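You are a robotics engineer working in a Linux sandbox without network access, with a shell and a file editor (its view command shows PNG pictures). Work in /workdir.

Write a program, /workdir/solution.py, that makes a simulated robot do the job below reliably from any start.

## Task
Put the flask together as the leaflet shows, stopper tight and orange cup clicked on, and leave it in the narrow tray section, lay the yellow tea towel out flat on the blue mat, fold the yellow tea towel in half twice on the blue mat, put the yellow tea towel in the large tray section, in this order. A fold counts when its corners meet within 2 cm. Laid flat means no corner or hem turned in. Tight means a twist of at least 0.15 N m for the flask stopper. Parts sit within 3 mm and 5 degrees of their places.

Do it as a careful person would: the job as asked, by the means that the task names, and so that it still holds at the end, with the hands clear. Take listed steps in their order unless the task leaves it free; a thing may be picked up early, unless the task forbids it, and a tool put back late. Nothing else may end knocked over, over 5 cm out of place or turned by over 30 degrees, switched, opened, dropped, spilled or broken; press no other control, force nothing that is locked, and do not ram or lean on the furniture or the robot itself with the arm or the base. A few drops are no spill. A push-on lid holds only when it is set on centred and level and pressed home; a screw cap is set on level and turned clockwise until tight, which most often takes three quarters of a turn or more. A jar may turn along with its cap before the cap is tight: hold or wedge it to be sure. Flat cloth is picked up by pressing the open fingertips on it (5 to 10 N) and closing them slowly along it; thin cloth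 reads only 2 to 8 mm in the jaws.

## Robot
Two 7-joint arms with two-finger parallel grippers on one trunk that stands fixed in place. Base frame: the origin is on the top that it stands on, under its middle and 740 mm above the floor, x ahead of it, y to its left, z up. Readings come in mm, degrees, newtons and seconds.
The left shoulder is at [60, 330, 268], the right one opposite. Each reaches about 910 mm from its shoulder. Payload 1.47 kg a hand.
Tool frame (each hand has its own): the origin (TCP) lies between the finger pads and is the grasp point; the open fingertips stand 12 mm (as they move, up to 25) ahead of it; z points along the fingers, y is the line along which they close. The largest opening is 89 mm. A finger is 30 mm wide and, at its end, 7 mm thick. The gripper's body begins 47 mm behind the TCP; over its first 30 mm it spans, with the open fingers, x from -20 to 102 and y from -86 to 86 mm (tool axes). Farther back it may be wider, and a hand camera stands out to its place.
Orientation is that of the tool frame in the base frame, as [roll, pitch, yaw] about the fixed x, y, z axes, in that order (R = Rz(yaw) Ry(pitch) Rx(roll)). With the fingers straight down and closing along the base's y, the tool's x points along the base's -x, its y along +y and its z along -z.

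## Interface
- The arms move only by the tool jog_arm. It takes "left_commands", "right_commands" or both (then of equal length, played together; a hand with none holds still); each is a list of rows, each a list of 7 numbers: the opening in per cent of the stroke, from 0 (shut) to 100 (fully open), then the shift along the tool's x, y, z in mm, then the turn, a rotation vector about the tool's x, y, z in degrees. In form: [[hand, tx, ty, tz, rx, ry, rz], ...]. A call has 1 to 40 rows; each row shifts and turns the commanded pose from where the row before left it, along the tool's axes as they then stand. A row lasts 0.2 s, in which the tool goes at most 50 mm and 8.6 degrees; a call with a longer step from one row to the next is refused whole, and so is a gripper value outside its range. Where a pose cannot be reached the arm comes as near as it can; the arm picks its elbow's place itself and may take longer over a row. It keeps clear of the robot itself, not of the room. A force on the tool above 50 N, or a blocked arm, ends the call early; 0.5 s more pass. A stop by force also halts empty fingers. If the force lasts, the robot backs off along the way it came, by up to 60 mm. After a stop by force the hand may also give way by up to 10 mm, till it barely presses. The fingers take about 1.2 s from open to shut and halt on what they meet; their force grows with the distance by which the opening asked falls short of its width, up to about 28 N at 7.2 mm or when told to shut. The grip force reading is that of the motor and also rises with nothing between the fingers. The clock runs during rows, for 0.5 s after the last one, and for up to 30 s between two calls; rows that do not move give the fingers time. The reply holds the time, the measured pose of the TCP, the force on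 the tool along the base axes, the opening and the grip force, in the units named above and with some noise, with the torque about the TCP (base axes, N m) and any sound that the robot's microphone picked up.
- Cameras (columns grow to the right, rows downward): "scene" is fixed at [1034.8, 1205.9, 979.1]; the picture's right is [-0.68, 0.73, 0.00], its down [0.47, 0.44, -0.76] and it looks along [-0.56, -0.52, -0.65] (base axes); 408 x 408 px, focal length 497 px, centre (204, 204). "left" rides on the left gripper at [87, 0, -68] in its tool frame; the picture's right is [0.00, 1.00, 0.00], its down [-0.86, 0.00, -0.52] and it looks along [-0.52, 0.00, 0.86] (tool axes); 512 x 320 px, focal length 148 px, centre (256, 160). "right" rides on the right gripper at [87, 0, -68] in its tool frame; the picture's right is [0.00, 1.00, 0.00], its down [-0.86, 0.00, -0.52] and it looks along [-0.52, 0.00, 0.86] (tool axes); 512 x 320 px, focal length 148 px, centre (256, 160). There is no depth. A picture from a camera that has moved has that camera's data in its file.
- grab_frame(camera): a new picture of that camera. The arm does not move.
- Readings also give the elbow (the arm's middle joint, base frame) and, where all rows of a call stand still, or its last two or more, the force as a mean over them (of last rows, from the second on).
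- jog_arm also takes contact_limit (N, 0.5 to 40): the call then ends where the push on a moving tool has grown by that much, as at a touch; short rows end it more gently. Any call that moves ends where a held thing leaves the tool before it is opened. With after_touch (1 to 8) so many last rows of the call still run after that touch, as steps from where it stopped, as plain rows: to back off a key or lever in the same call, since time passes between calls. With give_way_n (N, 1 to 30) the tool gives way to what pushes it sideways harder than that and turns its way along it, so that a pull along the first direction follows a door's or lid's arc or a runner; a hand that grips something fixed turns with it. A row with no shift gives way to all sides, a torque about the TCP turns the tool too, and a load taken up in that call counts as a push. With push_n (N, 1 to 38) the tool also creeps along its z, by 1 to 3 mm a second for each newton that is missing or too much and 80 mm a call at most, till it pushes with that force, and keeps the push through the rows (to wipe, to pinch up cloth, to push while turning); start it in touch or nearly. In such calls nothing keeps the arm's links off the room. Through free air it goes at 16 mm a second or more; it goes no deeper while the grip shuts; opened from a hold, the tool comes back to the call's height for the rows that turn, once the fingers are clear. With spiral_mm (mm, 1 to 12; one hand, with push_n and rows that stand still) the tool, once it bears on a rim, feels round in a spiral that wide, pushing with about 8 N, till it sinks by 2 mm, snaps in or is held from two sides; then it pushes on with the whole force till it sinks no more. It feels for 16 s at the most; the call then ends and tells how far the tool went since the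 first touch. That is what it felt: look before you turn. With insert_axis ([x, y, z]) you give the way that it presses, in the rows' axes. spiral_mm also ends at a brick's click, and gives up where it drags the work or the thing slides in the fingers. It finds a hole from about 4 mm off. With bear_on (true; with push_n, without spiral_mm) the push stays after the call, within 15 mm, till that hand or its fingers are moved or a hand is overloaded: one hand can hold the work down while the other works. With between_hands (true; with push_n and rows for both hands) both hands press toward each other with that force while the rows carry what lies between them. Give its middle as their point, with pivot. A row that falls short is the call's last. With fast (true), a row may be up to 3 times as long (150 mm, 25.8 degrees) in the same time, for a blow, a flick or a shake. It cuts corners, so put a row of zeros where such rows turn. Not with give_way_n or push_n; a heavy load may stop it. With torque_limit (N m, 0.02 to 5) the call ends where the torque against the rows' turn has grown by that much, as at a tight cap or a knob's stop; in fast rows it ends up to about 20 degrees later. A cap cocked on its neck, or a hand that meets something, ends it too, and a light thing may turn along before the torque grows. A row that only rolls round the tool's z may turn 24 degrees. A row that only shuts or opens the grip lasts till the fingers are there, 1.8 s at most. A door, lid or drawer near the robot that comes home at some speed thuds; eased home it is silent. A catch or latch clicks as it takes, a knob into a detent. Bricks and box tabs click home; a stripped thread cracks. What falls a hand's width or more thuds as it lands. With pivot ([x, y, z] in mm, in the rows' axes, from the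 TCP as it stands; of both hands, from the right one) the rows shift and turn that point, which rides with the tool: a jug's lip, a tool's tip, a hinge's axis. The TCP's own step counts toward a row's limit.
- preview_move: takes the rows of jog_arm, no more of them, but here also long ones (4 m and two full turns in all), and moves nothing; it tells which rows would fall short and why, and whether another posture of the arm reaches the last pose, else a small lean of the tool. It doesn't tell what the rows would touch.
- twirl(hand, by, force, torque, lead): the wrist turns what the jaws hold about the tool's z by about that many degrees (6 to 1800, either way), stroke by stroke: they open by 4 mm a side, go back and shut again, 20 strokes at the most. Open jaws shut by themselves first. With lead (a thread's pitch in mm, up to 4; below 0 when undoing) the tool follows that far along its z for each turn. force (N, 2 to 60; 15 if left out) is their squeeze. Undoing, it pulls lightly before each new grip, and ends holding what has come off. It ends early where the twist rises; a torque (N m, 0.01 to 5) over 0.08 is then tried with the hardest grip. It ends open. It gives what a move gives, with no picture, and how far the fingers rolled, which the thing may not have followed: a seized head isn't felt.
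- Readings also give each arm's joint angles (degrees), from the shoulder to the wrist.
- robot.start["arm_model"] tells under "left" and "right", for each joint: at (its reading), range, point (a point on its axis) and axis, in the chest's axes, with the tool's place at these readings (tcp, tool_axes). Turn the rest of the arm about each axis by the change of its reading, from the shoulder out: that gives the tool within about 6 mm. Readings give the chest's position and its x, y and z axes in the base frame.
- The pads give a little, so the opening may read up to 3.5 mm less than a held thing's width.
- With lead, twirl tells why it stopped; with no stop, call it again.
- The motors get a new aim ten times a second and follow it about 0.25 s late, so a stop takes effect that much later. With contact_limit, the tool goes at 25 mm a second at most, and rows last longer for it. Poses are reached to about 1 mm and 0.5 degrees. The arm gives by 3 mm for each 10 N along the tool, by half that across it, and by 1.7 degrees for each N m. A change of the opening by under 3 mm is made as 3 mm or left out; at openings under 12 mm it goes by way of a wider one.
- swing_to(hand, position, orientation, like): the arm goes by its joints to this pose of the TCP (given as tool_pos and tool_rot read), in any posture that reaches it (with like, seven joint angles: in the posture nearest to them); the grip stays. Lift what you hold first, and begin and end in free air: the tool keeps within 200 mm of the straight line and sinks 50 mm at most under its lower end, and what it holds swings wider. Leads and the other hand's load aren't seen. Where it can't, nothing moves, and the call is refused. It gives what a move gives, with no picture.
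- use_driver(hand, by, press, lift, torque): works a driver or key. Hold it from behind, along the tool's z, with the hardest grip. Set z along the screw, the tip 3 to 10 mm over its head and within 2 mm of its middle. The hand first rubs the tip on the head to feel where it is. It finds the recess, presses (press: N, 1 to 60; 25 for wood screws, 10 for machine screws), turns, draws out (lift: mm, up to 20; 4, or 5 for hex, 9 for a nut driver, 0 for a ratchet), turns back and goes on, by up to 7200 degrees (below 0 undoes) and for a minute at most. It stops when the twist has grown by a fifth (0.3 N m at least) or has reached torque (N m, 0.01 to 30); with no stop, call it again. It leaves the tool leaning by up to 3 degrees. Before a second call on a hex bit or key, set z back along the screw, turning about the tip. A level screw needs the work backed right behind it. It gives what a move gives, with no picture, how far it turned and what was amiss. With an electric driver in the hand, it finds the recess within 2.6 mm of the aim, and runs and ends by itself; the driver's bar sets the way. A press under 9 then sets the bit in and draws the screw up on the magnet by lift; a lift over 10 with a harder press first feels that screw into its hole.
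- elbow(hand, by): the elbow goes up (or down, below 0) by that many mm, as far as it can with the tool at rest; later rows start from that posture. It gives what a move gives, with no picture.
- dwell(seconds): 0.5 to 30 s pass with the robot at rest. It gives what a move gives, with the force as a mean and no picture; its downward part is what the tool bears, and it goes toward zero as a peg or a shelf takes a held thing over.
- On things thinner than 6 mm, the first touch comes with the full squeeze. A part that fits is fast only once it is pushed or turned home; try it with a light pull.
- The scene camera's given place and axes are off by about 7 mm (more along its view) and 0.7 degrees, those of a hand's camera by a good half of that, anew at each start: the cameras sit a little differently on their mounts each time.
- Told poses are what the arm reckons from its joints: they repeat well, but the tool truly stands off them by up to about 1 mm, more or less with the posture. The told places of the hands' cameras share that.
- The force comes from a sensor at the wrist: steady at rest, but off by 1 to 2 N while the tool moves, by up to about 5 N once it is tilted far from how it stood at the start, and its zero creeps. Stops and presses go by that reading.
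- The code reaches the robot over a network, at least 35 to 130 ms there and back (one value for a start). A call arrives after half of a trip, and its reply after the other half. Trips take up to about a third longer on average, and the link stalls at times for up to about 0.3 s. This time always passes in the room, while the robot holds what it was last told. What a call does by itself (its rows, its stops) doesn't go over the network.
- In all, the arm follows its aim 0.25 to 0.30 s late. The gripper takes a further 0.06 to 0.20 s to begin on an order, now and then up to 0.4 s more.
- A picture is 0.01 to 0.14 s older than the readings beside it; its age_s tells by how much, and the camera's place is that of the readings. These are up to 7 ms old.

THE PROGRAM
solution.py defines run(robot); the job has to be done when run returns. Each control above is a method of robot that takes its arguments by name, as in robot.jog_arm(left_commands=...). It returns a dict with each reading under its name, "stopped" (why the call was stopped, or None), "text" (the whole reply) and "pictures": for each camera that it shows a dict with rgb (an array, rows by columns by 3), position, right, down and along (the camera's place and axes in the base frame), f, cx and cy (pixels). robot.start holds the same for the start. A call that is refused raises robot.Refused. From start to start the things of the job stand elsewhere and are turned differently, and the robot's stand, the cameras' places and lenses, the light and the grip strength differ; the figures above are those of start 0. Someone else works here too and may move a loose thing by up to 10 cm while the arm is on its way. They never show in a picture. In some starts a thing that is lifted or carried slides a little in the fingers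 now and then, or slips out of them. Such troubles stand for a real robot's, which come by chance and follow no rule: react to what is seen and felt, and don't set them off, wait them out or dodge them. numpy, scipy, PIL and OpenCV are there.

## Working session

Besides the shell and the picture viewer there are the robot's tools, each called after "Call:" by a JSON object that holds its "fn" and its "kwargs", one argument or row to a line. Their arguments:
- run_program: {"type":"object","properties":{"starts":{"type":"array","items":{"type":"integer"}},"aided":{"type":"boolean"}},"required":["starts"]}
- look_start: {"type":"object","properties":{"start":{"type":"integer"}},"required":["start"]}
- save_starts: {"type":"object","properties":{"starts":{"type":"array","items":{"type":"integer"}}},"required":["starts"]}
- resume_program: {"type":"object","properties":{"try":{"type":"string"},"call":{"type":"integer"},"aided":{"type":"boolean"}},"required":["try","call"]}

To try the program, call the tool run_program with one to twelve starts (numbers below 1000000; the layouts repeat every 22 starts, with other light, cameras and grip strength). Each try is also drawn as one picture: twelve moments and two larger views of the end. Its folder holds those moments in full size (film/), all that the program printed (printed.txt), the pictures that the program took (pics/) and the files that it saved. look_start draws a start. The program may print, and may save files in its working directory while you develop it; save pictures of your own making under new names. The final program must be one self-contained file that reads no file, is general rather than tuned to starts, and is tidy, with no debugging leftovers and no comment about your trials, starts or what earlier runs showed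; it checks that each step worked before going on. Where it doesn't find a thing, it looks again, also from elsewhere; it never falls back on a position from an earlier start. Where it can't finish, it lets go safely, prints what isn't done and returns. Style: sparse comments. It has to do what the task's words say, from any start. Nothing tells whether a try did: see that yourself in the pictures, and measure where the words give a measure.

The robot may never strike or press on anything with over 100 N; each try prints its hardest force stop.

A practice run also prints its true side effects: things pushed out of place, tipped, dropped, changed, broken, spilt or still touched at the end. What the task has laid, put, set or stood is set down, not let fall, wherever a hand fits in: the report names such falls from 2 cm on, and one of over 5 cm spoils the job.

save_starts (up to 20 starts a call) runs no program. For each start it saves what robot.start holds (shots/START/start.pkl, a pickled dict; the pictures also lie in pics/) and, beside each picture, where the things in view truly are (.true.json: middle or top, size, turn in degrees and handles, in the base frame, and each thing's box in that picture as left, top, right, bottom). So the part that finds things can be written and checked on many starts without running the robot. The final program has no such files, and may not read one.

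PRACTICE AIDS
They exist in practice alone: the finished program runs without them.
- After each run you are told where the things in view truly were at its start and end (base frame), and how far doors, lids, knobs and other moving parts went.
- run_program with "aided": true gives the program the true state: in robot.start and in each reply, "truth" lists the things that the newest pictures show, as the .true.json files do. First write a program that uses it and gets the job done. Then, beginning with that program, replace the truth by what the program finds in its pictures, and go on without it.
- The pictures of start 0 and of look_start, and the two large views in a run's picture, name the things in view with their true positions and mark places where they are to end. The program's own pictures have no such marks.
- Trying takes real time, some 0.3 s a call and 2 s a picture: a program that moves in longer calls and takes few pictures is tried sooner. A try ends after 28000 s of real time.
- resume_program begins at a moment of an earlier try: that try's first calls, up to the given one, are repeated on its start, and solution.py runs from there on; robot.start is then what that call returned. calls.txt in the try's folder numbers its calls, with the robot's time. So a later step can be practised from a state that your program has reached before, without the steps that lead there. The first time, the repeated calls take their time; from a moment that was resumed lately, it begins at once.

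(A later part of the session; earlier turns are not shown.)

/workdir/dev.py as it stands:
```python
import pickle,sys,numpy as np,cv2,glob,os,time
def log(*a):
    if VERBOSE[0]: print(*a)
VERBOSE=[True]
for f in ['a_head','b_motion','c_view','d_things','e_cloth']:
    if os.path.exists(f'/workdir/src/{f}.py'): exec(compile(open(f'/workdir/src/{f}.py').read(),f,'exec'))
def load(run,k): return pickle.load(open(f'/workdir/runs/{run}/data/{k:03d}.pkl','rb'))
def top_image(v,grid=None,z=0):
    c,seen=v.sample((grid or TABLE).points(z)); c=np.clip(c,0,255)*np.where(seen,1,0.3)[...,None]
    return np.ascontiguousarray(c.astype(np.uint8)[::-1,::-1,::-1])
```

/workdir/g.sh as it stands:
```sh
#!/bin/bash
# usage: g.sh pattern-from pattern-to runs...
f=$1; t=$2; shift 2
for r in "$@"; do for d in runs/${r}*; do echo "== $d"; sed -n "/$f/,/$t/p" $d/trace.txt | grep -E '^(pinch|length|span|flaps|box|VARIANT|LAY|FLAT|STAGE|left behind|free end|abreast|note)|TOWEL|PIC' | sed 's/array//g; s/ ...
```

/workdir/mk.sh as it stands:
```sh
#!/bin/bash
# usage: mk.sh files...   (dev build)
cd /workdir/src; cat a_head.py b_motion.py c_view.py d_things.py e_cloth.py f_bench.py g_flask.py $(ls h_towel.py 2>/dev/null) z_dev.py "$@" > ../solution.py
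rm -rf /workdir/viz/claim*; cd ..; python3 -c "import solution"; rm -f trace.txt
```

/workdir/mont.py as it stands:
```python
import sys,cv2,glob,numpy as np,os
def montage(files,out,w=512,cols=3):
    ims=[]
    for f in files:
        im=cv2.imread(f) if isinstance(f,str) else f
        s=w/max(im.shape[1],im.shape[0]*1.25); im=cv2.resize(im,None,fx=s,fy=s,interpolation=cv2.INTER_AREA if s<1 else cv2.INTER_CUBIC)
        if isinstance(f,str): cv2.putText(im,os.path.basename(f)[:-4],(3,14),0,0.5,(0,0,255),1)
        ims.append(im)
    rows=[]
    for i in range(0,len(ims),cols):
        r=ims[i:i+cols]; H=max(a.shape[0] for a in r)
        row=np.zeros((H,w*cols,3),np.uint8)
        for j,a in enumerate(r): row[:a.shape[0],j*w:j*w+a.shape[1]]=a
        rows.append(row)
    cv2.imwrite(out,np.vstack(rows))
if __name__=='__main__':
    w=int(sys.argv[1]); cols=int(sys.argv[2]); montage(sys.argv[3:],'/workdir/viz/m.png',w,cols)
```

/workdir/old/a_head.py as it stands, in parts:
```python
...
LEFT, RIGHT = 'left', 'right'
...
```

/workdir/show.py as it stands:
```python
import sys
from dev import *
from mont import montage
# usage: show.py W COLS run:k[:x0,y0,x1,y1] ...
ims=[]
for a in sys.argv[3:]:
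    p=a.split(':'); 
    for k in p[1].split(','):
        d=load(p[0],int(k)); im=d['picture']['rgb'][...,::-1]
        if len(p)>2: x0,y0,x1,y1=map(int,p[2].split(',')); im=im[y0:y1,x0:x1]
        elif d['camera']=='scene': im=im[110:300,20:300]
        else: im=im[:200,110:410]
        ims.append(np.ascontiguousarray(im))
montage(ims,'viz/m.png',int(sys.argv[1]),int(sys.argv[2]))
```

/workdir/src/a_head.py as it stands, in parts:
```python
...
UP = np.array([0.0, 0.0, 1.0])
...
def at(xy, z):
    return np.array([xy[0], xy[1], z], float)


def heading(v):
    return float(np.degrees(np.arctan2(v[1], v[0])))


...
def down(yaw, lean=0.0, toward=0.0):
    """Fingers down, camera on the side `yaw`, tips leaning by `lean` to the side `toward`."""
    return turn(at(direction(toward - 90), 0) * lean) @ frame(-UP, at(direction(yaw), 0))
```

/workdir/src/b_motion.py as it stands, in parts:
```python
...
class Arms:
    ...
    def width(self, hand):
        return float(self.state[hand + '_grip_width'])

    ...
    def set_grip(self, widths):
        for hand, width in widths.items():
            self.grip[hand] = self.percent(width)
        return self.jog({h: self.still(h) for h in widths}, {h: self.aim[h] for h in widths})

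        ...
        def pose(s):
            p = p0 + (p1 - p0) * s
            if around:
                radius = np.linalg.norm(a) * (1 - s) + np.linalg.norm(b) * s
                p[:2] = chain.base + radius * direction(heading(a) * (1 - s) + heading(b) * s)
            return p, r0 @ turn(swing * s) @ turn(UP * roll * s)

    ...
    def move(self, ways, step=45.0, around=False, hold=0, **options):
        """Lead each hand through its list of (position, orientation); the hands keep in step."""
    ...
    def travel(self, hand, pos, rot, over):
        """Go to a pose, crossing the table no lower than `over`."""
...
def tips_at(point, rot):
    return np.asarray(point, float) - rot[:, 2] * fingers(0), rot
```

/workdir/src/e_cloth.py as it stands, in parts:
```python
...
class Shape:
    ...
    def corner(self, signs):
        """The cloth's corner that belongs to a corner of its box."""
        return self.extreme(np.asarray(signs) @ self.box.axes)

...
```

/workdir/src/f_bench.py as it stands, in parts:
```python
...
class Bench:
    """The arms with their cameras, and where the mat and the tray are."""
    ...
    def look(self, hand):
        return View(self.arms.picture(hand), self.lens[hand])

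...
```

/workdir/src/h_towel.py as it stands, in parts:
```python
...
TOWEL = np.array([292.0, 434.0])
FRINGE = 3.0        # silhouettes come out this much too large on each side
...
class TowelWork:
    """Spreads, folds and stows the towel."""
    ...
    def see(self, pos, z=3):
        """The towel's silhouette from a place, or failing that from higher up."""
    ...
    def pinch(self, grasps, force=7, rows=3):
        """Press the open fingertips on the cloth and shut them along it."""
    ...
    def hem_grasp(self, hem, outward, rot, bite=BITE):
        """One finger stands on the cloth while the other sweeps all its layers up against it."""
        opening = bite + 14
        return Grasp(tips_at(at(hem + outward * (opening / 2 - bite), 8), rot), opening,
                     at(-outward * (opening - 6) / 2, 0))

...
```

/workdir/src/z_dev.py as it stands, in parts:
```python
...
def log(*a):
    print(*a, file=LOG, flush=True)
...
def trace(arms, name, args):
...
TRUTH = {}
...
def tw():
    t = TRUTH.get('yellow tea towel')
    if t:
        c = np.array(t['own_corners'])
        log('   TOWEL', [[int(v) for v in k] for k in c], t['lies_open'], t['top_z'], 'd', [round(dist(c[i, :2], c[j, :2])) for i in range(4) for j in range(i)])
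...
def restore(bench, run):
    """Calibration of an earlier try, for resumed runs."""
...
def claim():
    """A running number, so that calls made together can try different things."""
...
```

View /workdir/viz/m.png

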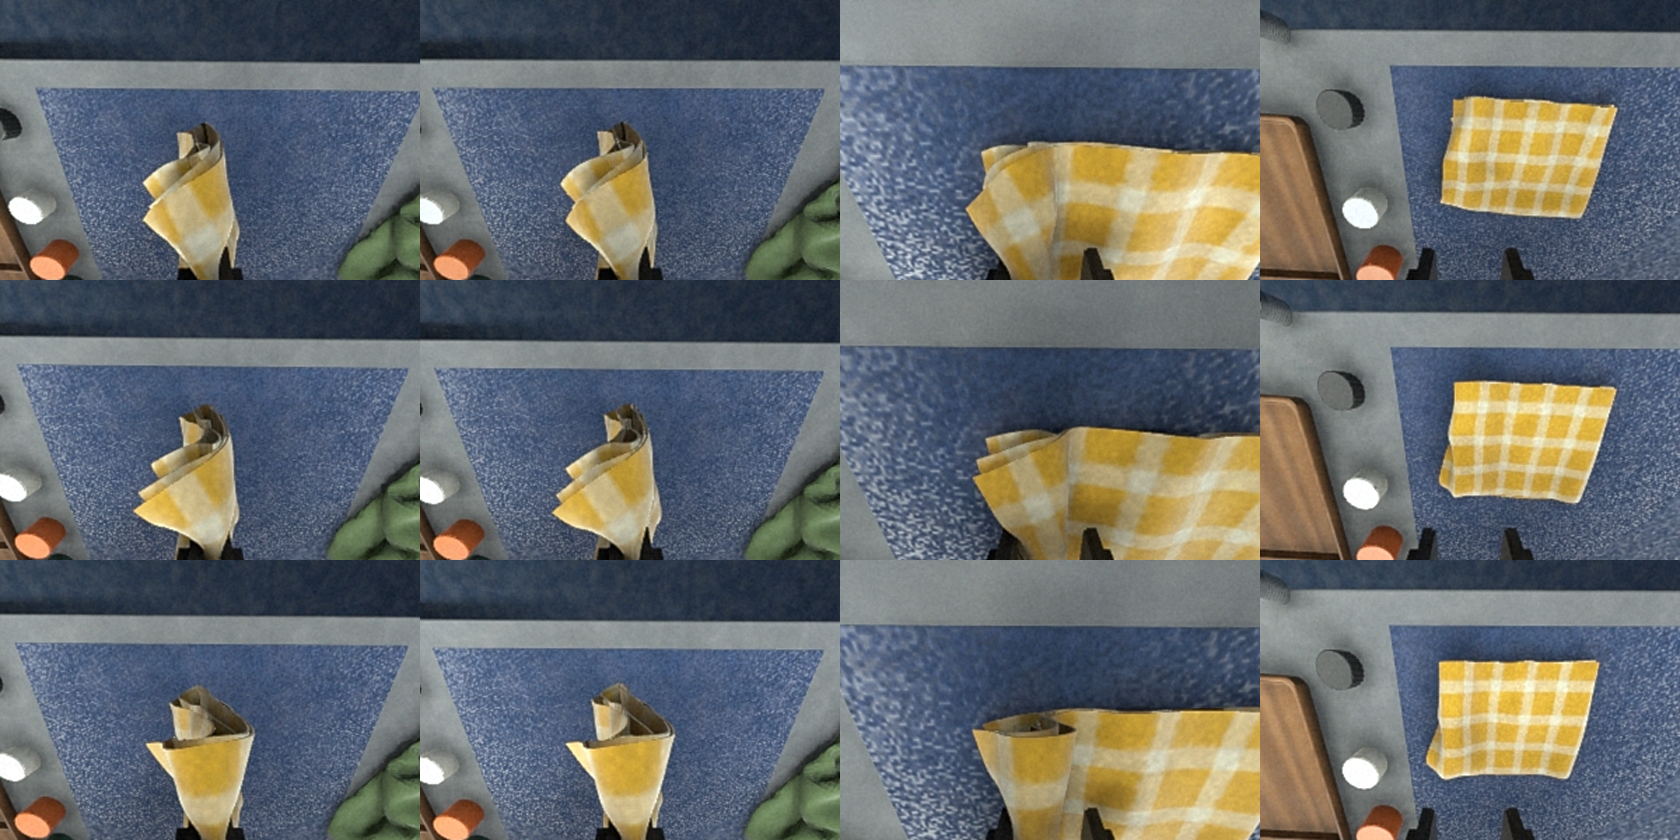

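```bash
cd /workdir
cat > src/x3.py <<'E'

def run(robot):
    bench = Bench(robot); arms = bench.arms
    restore(bench, '011_start2')
    v = claim()
    work = TowelWork(bench)
    s = 1
    for bite, lean in [((64, 0), (64, 25), (64, 25), (64, 0))][v]:
        log('VARIANT bite', bite, lean)
        shape = work.see((350, 430 + 60 * s, 210), 10)
        if shape.area > 0.3 * TOWEL.prod() or abs(shape.box.size[1] - 220) > 25: return
        along = shape.box.axes[1] * s
        hem = (shape.corner((-1, s)) + shape.corner((1, s))) / 2 - along * FRINGE
        rot = down(shape.box.yaw, -6, heading(along))
        grasp = work.hem_grasp(hem, along, rot, bite)
        arms.travel(LEFT, grasp.pose[0] + UP * 50, grasp.pose[1], over=110)
        work.pinch({LEFT: grasp}, 8, rows=6)
        def snap():
            bench.look(LEFT); tw(); log('note', arms.width(LEFT))
        def lead(marks, step=25):
            arms.move({LEFT: [tips_at(at(hem - along * u, z), down(0, -l, heading(along))) for u, z, l in marks]}, step, hold=1)
        lead([(140, 100, 0), (190, 170, 0), (190, 230, 0)]); snap()
        s = -s
        hem, along = np.array([370, 430 + 110 * s]), np.array([0, s])
        L = 220 - bite
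        lead([(212, L + 30, 0), (212, L + 5, 0), (190, L - 15, 0), (bite + 45, 62, lean / 2), (bite - 3, 20, lean)], 20); snap()
        arms.set_grip({LEFT: 40}); snap()
        lead([(bite - 20, 26, lean), (-15, 26, lean), (-25, 80, lean)], 12)
    work.see((350, 430 + 60 * s, 210), 10)
E
./mk.sh x3.py
```

```text
(no output)
```

Call:
{"fn": "resume_program", "kwargs": {
  "try": "039_start2",
  "call": 131,
  "aided": true
}}

```text
start 2: the program ran to its end; ended at 340 s after 70 calls; force stops 0; side effects: none; picture: runs/042_start2/film.png
truly, at the start (base frame, mm): narrow tray section top [130.0, 823.0, 6.0], turned 86.0 degrees; flask body middle [106.0, 649.0, 68.0], turned -89.0 degrees; tea strainer middle [500.0, 694.0, 21.0], turned 52.0 degrees; white cup middle [308.0, 642.0, 20.0], turned 81.0 degrees; flask stopper middle [429.0, 644.0, 16.0], turned 40.0 degrees; orange cup middle [199.0, 641.0, 26.0], turned -113.0 degrees; yellow tea towel middle [230.0, 400.0, 20.0], its own corners [[256.0, 375.0, 2.0], [186.0, 320.0, 2.0], [237.0, 408.0, 27.0], [278.0, 554.0, 2.0]], 26% lying open; blue mat top [267.0, 327.0, 1.0], turned 90.0 degrees; large tray section top [299.0, 812.0, 6.0], turned 86.0 degrees; flask leaflet middle [-73.0, 646.0, 133.0], turned 91.0 degrees; picnic tray middle [257.0, 815.0, 14.0], turned 86.0 degrees; green shorts middle [281.0, -72.0, 30.0], its own corners (two of the hem, then the upper outer ends) [[232.0, -30.0, 1.0], [252.0, -138.0, 1.0], [270.0, -158.0, 35.0], [178.0, -68.0, 2.0]], the middle of its top edge [308.0, -154.0, 49.0], 23% lying open
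truly, at the end (base frame, mm): narrow tray section top [130.0, 823.0, 6.0], turned 86.0 degrees; flask body middle [106.0, 649.0, 68.0], turned -89.0 degrees; tea strainer middle [500.0, 694.0, 21.0], turned 52.0 degrees; white cup middle [308.0, 642.0, 20.0], turned 81.0 degrees; flask stopper middle [429.0, 644.0, 16.0], turned 40.0 degrees; orange cup middle [199.0, 641.0, 26.0], turned -113.0 degrees; yellow tea towel middle [374.0, 438.0, 6.0], its own corners [[440.0, 542.0, 15.0], [424.0, 456.0, 12.0], [438.0, 551.0, 3.0], [443.0, 546.0, 6.0]], 26% lying open; blue mat top [267.0, 327.0, 1.0], turned 90.0 degrees; large tray section top [299.0, 812.0, 6.0], turned 86.0 degrees; green shorts middle [281.0, -72.0, 30.0], its own corners (two of the hem, then the upper outer ends) [[232.0, -30.0, 1.0], [252.0, -138.0, 1.0], [270.0, -158.0, 35.0], [178.0, -68.0, 2.0]], the middle of its top edge [308.0, -154.0, 49.0], 23% lying open; picnic tray middle [257.0, 815.0, 14.0], turned 86.0 degrees; folded beige shorts middle [286.0, -433.0, 24.0], turned 91.0 degrees; folded blue shorts middle [294.0, -430.0, 8.0], turned 89.0 degrees
```

```bash
cd /workdir && ./g.sh VARIANT XXX 042_start2 | grep -v note; python3 show.py 400 4 042_start2:2,3,4,5,6,7,8,9,10,11,12,13,14,15,16,17
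```

```text
== runs/042_start2
VARIANT 0 05:14:53
VARIANT bite 64 0
P1 TOWEL 444 554 11 438 547 21 438 555 7 442 553 9 0.26 23.0 d 9 6 8 2 7 4
box 370 447 152 218 0 0.25 8 3 3 4
pinch L 371 489 24 6.5 'c1@89'
P2 TOWEL 433 379 257 435 352 271 423 383 245 427 383 256 0.06 275.0 d 27 11 33 7 32 4
P3 TOWEL 435 390 40 424 349 57 431 392 29 431 397 39 0.2 64.0 d 42 4 44 8 49 5
P4 TOWEL 439 369 27 426 335 36 434 371 22 437 371 27 0.21 46.0 d 36 5 37 3 38 3
VARIANT bite 64 25
P5 TOWEL 432 317 10 431 316 2 431 350 21 432 327 11 0.26 24.0 d 1 33 34 10 11 23
box 364 426 160 220 0 0.26 10 8 10 6
pinch L 359 386 25 4.4 'c2@80'
P6 TOWEL 425 489 260 385 474 223 429 507 257 430 496 255 0.06 260.0 d 43 18 55 9 50 11
P7 TOWEL 440 496 51 421 447 25 440 505 37 442 505 38 0.22 51.0 d 53 9 61 9 62 2
P8 TOWEL 443 513 24 436 456 16 441 516 18 443 514 18 0.23 32.0 d 57 4 60 1 58 3
VARIANT bite 64 25
P9 TOWEL 445 517 6 441 505 25 443 519 3 446 517 4 0.24 26.0 d 13 3 14 1 13 4
box 370 418 160 212 0 0.25 7 11 6 10
pinch L 375 453 24 7.1 'c1@84'
P10 TOWEL 439 333 253 431 295 272 433 341 247 439 335 250 0.06 275.0 d 39 10 46 2 41 8
P11 TOWEL 434 378 41 426 336 45 431 385 40 435 384 40 0.21 61.0 d 43 8 49 6 49 4
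P12 TOWEL 434 367 37 426 327 29 430 371 34 436 368 35 0.23 49.0 d 41 6 44 2 42 7
VARIANT bite 64 0
P13 TOWEL 431 320 7 432 318 2 429 344 21 435 332 11 0.25 30.0 d 2 24 26 13 14 13
box 362 427 164 218 0 0.26 14 11 10 7
pinch L 360 388 25 4.4 'c2@81'
P14 TOWEL 386 475 256 394 478 223 431 505 272 413 475 257 0.06 274.0 d 9 54 46 27 19 35
P15 TOWEL 399 438 46 400 439 25 443 484 60 433 448 50 0.19 63.0 d 1 64 62 35 34 37
P16 TOWEL 438 459 29 432 452 9 443 503 45 444 466 27 0.2 54.0 d 9 44 52 9 18 37
P17 TOWEL 440 542 15 424 456 12 438 551 3 443 546 6 0.26 27.0 d 87 9 96 5 92 7
box 371 439 154 222 0 0.25 4 8 6 8
```

View /workdir/viz/m.png

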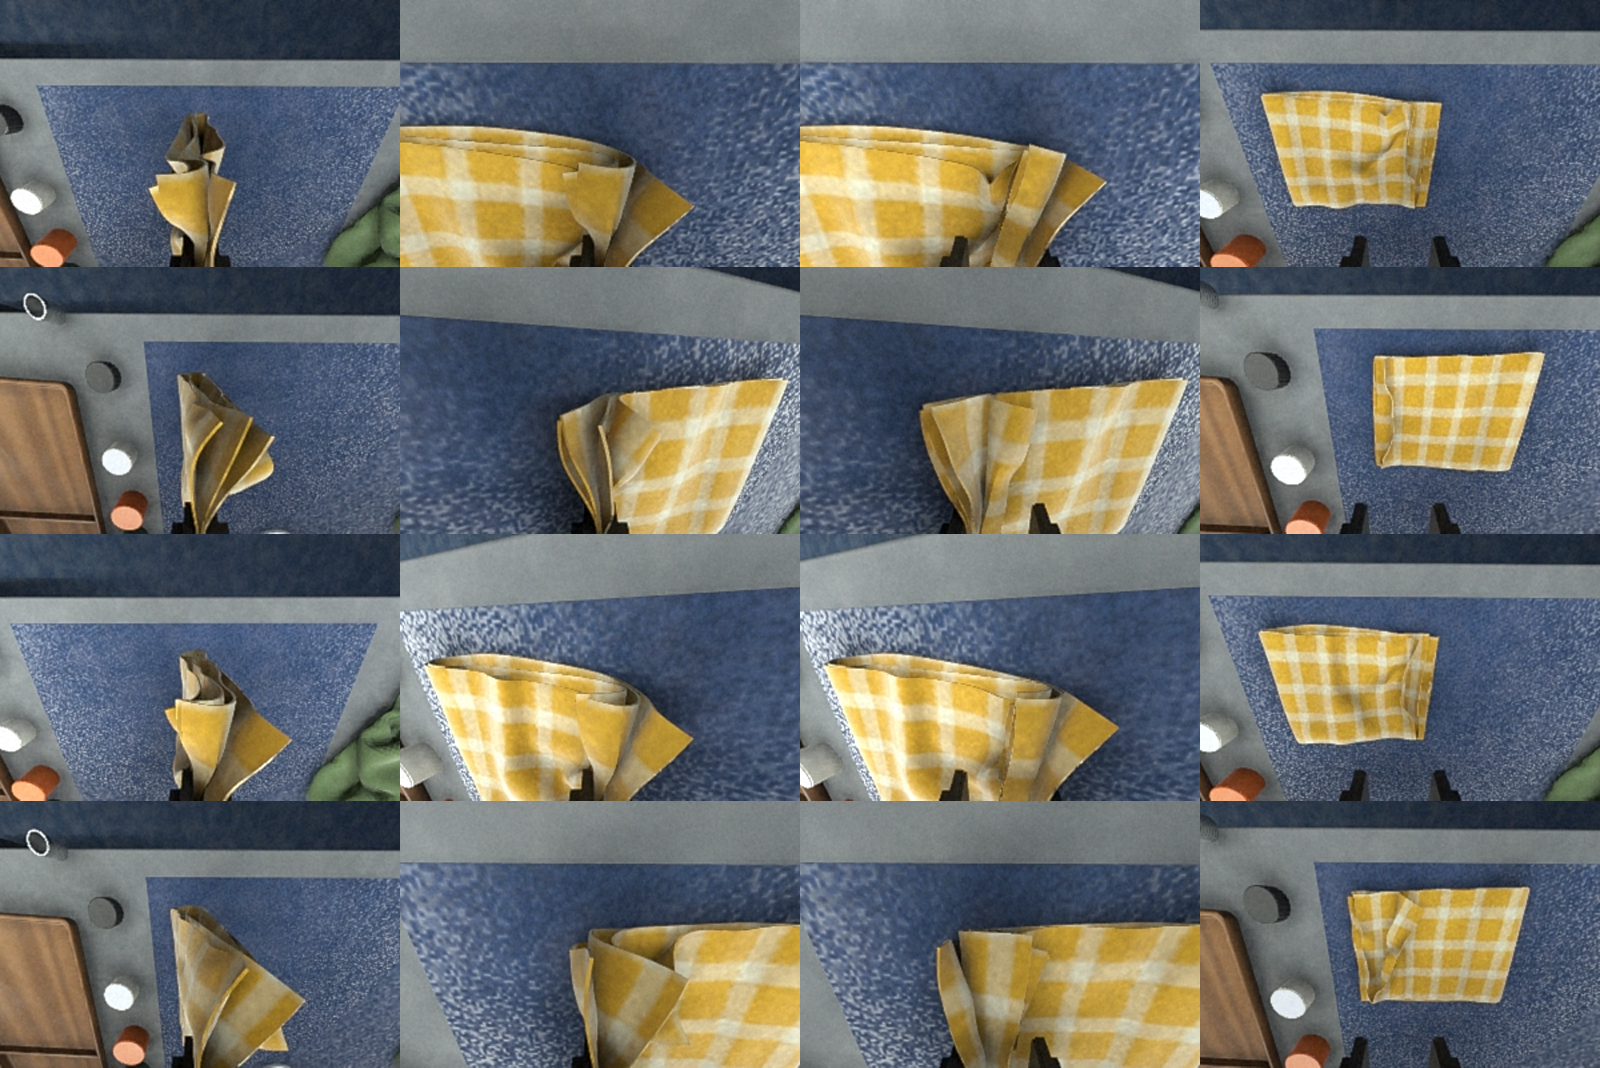

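```bash
cd /workdir
cat > src/x3.py <<'E'

def run(robot):
    bench = Bench(robot); arms = bench.arms
    restore(bench, '011_start2')
    v = claim()
    work = TowelWork(bench)
    for bite, lean, force in [((74, 6, 8), (74, 6, 8), (64, 6, 8)), ((74, 11, 10), (74, 11, 10), (64, 11, 10)), ((24, 12, 10), (24, 12, 10))][v]:
        log('VARIANT bite', bite, lean, force)
        shape = work.see((350, 370, 210), 10)
        if shape.area > 0.3 * TOWEL.prod() or abs(shape.box.size[1] - 220) > 15: return
        along = -shape.box.axes[1]
        hem = shape.box.corner((0, -1)) - along * FRINGE
        rot = down(shape.box.yaw, -lean, heading(along))
        grasp = work.hem_grasp(hem, along, rot, bite)
        arms.travel(LEFT, grasp.pose[0] + UP * 50, grasp.pose[1], over=110)
        work.pinch({LEFT: grasp}, force, rows=6)
        def snap():
            bench.look(LEFT); tw(); log('note', arms.width(LEFT))
        def lead(marks, step=25):
            arms.move({LEFT: [tips_at(at(hem - along * u, z), down(0)) for u, z in marks]}, step, hold=1)
        snap()
        lead([(120, 100), (160, 170), (160, 230)]); snap()
        if np.ptp(np.array(TRUTH['yellow tea towel']['own_corners'])[:, 2]) > 45: return
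        hem, along = np.array([370, 335]), np.array([0, -1])
        L = 220 - bite
        lead([(250, L + 30), (250, L + 5), (215, L - 25), (bite + 60, 55), (bite, 18)], 20); snap()
        arms.set_grip({LEFT: 40})
        lead([(bite - 12, 24), (-5, 24), (-5, 80)], 12)
    work.see((350, 430, 210), 10)
E
./mk.sh x3.py
```

```text
(no output)
```

Call:
{"fn": "resume_program", "kwargs": {
  "try": "039_start2",
  "call": 131,
  "aided": true
}}

```text
start 2: the program ran to its end; ended at 293 s after 45 calls; force stops 0; side effects: picnic towel is still touched; picture: runs/043_start2/film.png
truly, at the start (base frame, mm): narrow tray section top [130.0, 823.0, 6.0], turned 86.0 degrees; flask body middle [106.0, 649.0, 68.0], turned -89.0 degrees; tea strainer middle [500.0, 694.0, 21.0], turned 52.0 degrees; white cup middle [308.0, 642.0, 20.0], turned 81.0 degrees; flask stopper middle [429.0, 644.0, 16.0], turned 40.0 degrees; orange cup middle [199.0, 641.0, 26.0], turned -113.0 degrees; yellow tea towel middle [230.0, 400.0, 20.0], its own corners [[256.0, 375.0, 2.0], [186.0, 320.0, 2.0], [237.0, 408.0, 27.0], [278.0, 554.0, 2.0]], 26% lying open; blue mat top [267.0, 327.0, 1.0], turned 90.0 degrees; large tray section top [299.0, 812.0, 6.0], turned 86.0 degrees; flask leaflet middle [-73.0, 646.0, 133.0], turned 91.0 degrees; picnic tray middle [257.0, 815.0, 14.0], turned 86.0 degrees; green shorts middle [281.0, -72.0, 30.0], its own corners (two of the hem, then the upper outer ends) [[232.0, -30.0, 1.0], [252.0, -138.0, 1.0], [270.0, -158.0, 35.0], [178.0, -68.0, 2.0]], the middle of its top edge [308.0, -154.0, 49.0], 23% lying open
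truly, at the end (base frame, mm): narrow tray section top [130.0, 823.0, 6.0], turned 86.0 degrees; flask body middle [106.0, 649.0, 68.0], turned -89.0 degrees; tea strainer middle [500.0, 694.0, 21.0], turned 52.0 degrees; white cup middle [308.0, 642.0, 20.0], turned 81.0 degrees; flask stopper middle [429.0, 644.0, 16.0], turned 40.0 degrees; orange cup middle [199.0, 641.0, 26.0], turned -113.0 degrees; yellow tea towel middle [372.0, 493.0, 185.0], its own corners [[434.0, 510.0, 84.0], [425.0, 523.0, 121.0], [433.0, 487.0, 72.0], [442.0, 497.0, 75.0]], 6% lying open; blue mat top [267.0, 327.0, 1.0], turned 90.0 degrees; large tray section top [299.0, 812.0, 6.0], turned 86.0 degrees; green shorts middle [281.0, -72.0, 30.0], its own corners (two of the hem, then the upper outer ends) [[232.0, -30.0, 1.0], [252.0, -138.0, 1.0], [270.0, -158.0, 35.0], [178.0, -68.0, 2.0]], the middle of its top edge [308.0, -154.0, 49.0], 23% lying open; picnic tray middle [257.0, 815.0, 14.0], turned 86.0 degrees; folded beige shorts middle [286.0, -433.0, 24.0], turned 91.0 degrees; folded blue shorts middle [294.0, -430.0, 8.0], turned 89.0 degrees
```

Call:
{"fn": "resume_program", "kwargs": {
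  "try": "039_start2",
  "call": 131,
  "aided": true
}}

```text
start 2: the program ran to its end; ended at 293 s after 45 calls; force stops 0; side effects: picnic towel is still touched; picture: runs/044_start2/film.png
truly, at the start (base frame, mm): narrow tray section top [130.0, 823.0, 6.0], turned 86.0 degrees; flask body middle [106.0, 649.0, 68.0], turned -89.0 degrees; tea strainer middle [500.0, 694.0, 21.0], turned 52.0 degrees; white cup middle [308.0, 642.0, 20.0], turned 81.0 degrees; flask stopper middle [429.0, 644.0, 16.0], turned 40.0 degrees; orange cup middle [199.0, 641.0, 26.0], turned -113.0 degrees; yellow tea towel middle [230.0, 400.0, 20.0], its own corners [[256.0, 375.0, 2.0], [186.0, 320.0, 2.0], [237.0, 408.0, 27.0], [278.0, 554.0, 2.0]], 26% lying open; blue mat top [267.0, 327.0, 1.0], turned 90.0 degrees; large tray section top [299.0, 812.0, 6.0], turned 86.0 degrees; flask leaflet middle [-73.0, 646.0, 133.0], turned 91.0 degrees; picnic tray middle [257.0, 815.0, 14.0], turned 86.0 degrees; green shorts middle [281.0, -72.0, 30.0], its own corners (two of the hem, then the upper outer ends) [[232.0, -30.0, 1.0], [252.0, -138.0, 1.0], [270.0, -158.0, 35.0], [178.0, -68.0, 2.0]], the middle of its top edge [308.0, -154.0, 49.0], 23% lying open
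truly, at the end (base frame, mm): narrow tray section top [130.0, 823.0, 6.0], turned 86.0 degrees; flask body middle [106.0, 649.0, 68.0], turned -89.0 degrees; tea strainer middle [500.0, 694.0, 21.0], turned 52.0 degrees; white cup middle [308.0, 642.0, 20.0], turned 81.0 degrees; flask stopper middle [429.0, 644.0, 16.0], turned 40.0 degrees; orange cup middle [199.0, 641.0, 26.0], turned -113.0 degrees; yellow tea towel middle [373.0, 499.0, 176.0], its own corners [[429.0, 523.0, 74.0], [431.0, 531.0, 111.0], [437.0, 503.0, 61.0], [440.0, 507.0, 65.0]], 6% lying open; blue mat top [267.0, 327.0, 1.0], turned 90.0 degrees; large tray section top [299.0, 812.0, 6.0], turned 86.0 degrees; green shorts middle [281.0, -72.0, 30.0], its own corners (two of the hem, then the upper outer ends) [[232.0, -30.0, 1.0], [252.0, -138.0, 1.0], [270.0, -158.0, 35.0], [178.0, -68.0, 2.0]], the middle of its top edge [308.0, -154.0, 49.0], 23% lying open; picnic tray middle [257.0, 815.0, 14.0], turned 86.0 degrees; folded beige shorts middle [286.0, -433.0, 24.0], turned 91.0 degrees; folded blue shorts middle [294.0, -430.0, 8.0], turned 89.0 degrees
```

```bash
cd /workdir && ./g.sh VARIANT XXX 043_start2 044_start2 | grep -v note; python3 show.py 400 4 043_start2:2,3 044_start2:2,3
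```

```text
== runs/043_start2
VARIANT 0 05:23:09
VARIANT bite 74 6 8
P1 TOWEL 444 554 11 438 547 21 438 555 7 442 553 9 0.26 23.0 d 9 6 8 2 7 4
box 371 446 153 221 1 0.25 8 3 5 5
pinch L 371 410 25 11.2 'c1@152'
P2 TOWEL 444 552 10 438 547 19 438 553 5 442 552 8 0.2 59.0 d 8 6 6 2 6 4
P3 TOWEL 434 512 76 433 525 93 429 491 73 436 493 78 0.06 264.0 d 13 22 34 19 32 7
P4 TOWEL 438 556 9 438 548 18 435 555 5 439 553 7 0.19 52.0 d 8 3 8 3 5 4
VARIANT bite 74 6 8
P5 TOWEL 435 555 9 435 535 17 434 555 6 438 553 8 0.24 28.0 d 20 1 20 4 18 4
box 366 448 155 213 2 0.24 12 7 6 5
pinch L 367 416 24 7.7 'c1@136'
P6 TOWEL 436 555 9 434 538 17 435 555 5 439 552 8 0.18 68.0 d 17 1 17 4 15 5
P7 TOWEL 431 515 86 419 525 104 426 503 80 434 511 88 0.06 274.0 d 16 13 23 5 21 11
P8 TOWEL 444 551 9 435 534 16 436 548 4 442 549 7 0.19 63.0 d 19 9 14 3 17 6
VARIANT bite 64 6 8
P9 TOWEL 436 538 14 433 497 17 434 546 6 440 543 8 0.25 37.0 d 41 8 49 6 47 7
box 368 437 156 218 0 0.24 23 1 13 8
pinch L 368 394 25 8.0 'c1@122'
P10 TOWEL 437 536 10 434 501 19 433 544 6 439 540 8 0.2 65.0 d 35 9 43 4 39 7
P11 TOWEL 434 511 84 425 523 121 434 487 72 442 498 75 0.06 269.0 d 15 24 37 15 30 14
== runs/044_start2
VARIANT 1 05:27:13
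VARIANT bite 74 11 10
P1 TOWEL 444 554 11 438 547 21 438 555 7 442 553 9 0.26 23.0 d 9 6 8 2 7 4
box 371 446 153 221 1 0.25 8 3 3 4
pinch L 372 411 27 8.3 'c1@151'
P2 TOWEL 443 552 10 438 547 18 437 553 6 441 552 8 0.19 60.0 d 7 6 6 2 6 4
P3 TOWEL 434 518 78 432 529 89 430 497 74 438 504 77 0.05 265.0 d 11 21 32 15 26 11
P4 TOWEL 439 553 8 435 549 18 435 551 4 438 551 6 0.19 53.0 d 6 4 2 2 4 3
VARIANT bite 74 11 10
P5 TOWEL 439 553 8 435 549 18 435 551 4 439 551 6 0.24 26.0 d 6 4 2 2 4 4
box 369 449 154 210 0 0.24 8 4 6 7
pinch L 369 419 24 10.9 'c1@145'
P6 TOWEL 441 564 8 436 559 18 436 561 4 440 562 6 0.2 57.0 d 7 6 2 2 5 4
P7 TOWEL 435 528 75 428 540 92 430 513 73 434 522 76 0.06 262.0 d 14 16 27 6 19 10
P8 TOWEL 441 562 9 440 549 18 437 561 5 440 562 7 0.2 50.0 d 13 4 12 1 13 3
VARIANT bite 64 11 10
P9 TOWEL 430 554 13 433 518 16 437 561 6 439 561 8 0.26 34.0 d 36 10 43 11 43 2
box 366 448 157 232 2 0.25 25 8 8 7
pinch L 367 397 24 6.0 'c1@137'
P10 TOWEL 427 551 12 433 521 17 435 560 6 436 559 8 0.21 65.0 d 31 12 39 12 38 1
P11 TOWEL 429 522 74 432 529 111 437 501 61 440 505 65 0.06 272.0 d 8 22 28 20 25 5
```

View /workdir/viz/m.png

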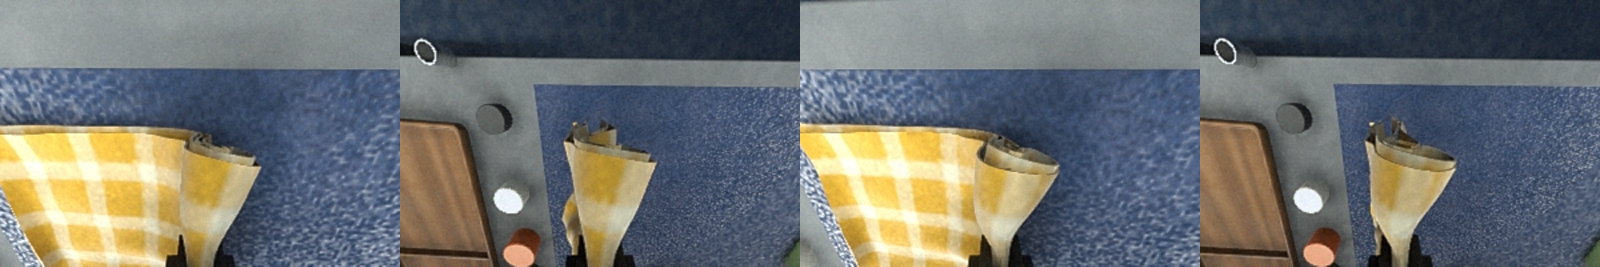

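```bash
cd /workdir
python3 - <<'E'
from dev import *
import re
for s in range(12,22):
    r=f'035_start{s}'
    t=load(r,8)['truth']['picnic tray']
    lines=[re.sub(r'\s+',' ',l.split(']')[0][6:]) for l in open(f'runs/{r}/trace.txt') if l.startswith('tray')]
    print(s,t['centre'][:2],t['yaw'],'|',' | '.join(lines[:4]))
E
grep -hE "slipped|grasp failed" runs/035_*/trace.txt; grep -lE "slipped" runs/035_*/trace.txt; grep -B4 -A3 slipped runs/035_*/trace.txt | cut -d- -f2- | cut -c1-220
```

```text
12 [262.0, 772.0] 92.0 | 262.9 772.6 2.9 344.8 213.3 | 262.9 771.3 2. 344.1 218.3
13 [302.0, 830.0] 93.0 | 300.4 831.6 3.3 345.3 211.6 | 302.3 830.3 3. 341. 216.5 | 304.3 830.1 3. 344.8 215.5
14 [276.0, 790.0] 90.0 | 2.757e+02 7.913e+02 6.000e-01 3.442e+02 2.118e+02 |  2.762e+02 7.910e+02 -3.000e-01 3.429e+02 2.184e+02
15 [284.0, 816.0] 84.0 | 285.3 818.6 -5.8 343.6 214.5 | 285.9 816.5 -5.9 342.1 219.2 | 285.8 816.6 -5.7 343.1 218.9
16 [265.0, 823.0] 87.0 | 264.1 822.9 -2.5 343.8 212.2 | 265.5 821.2 -2.8 340.7 217.5 | 261.2 821.9 -2.6 332.9 217.1
17 [299.0, 825.0] 88.0 | 298.9 825.9 -2.4 345.6 214.  | 300.3 829.7 -2.6 341.2 229.2 | 300. 830.2 -2.2 341.1 229.8
18 [269.0, 828.0] 91.0 | 268.8 829.6 1.2 346. 214.1 | 269.5 828. 1.2 344.5 219.3 | 269. 836.5 10.1 362.3 215.6
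19 [284.0, 766.0] 92.0 | 284.3 766.7 1.6 341.8 212.9 | 284.4 765. 1.8 341.2 218.2 | 280.8 765. 1.8 334.3 217.8
20 [272.0, 824.0] 91.0 | 271.5 825.9 1.8 349.3 216.7 | 273.2 828.9 1.7 345.2 228.9
21 [280.0, 825.0] 92.0 | 280.2 825.9 2.4 341.9 213.1 | 280.7 823.8 2.2 340.5 216. 
slipped stopper [460.9 520.9 196.2]
grasp failed white cup
grasp failed strainer
grasp failed stopper
grasp failed white cup
runs/035_start15/trace.txt
  [75|126.7|207] jog_arm {'contact_limit': 4} L p[389.6,654.2,33.7] r[180,0,60] F[-0.5,0.1,0.5] M-0.01 w62.9 g0 q[-44,18,0,130,0,32,15] 
  [76|128.6|210] jog_arm  L p[389.5,654.1,33.4] r[180,0,60] F[-0.4,0.0,0.8] M-0.02 w38.9 g27 q[-44,18,0,130,0,32,15] 
  [77|130.0|213] jog_arm  L p[389.3,653.0,193.8] r[-180,0,60] F[-0.5,0.0,0.0] M0.0 w38.9 g27 q[-43,0,-2,122,0,57,16] 
  [78|131.4|218] swing_to  L p[460.9,520.9,196.2] r[179,0,19] F[5.5,-11.9,1.2] M-0.04 w5.2 g1 q[-31,-3,5,126,1,57,-8] ['heard: thud', 'stopped (left hand): the held thing left the tool; the commanded pose is now the meas
runs/035_start15/trace.txt:slipped stopper [460.9 520.9 196.2]
  [79|134.1|224] jog_arm  L p[460.8,520.6,196.2] r[-180,0,19] F[-0.6,0.1,0.5] M-0.01 w88.8 g0 q[-30,-3,5,126,0,57,-6] 
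  [80|134.9|226] jog_arm  L p[454.5,532.7,235.1] r[-180,0,21] F[-0.5,0.1,0.2] M-0.01 w88.8 g0 q[-31,-5,4,122,0,64,-6] 
  [81|137.3|232] swing_to  L p[389.3,654.7,235.4] r[180,0,-46] F[-0.4,-0.2,0.2] M-0.01 w88.8 g0 q[-37,-1,-8,117,0,64,-90] 
```

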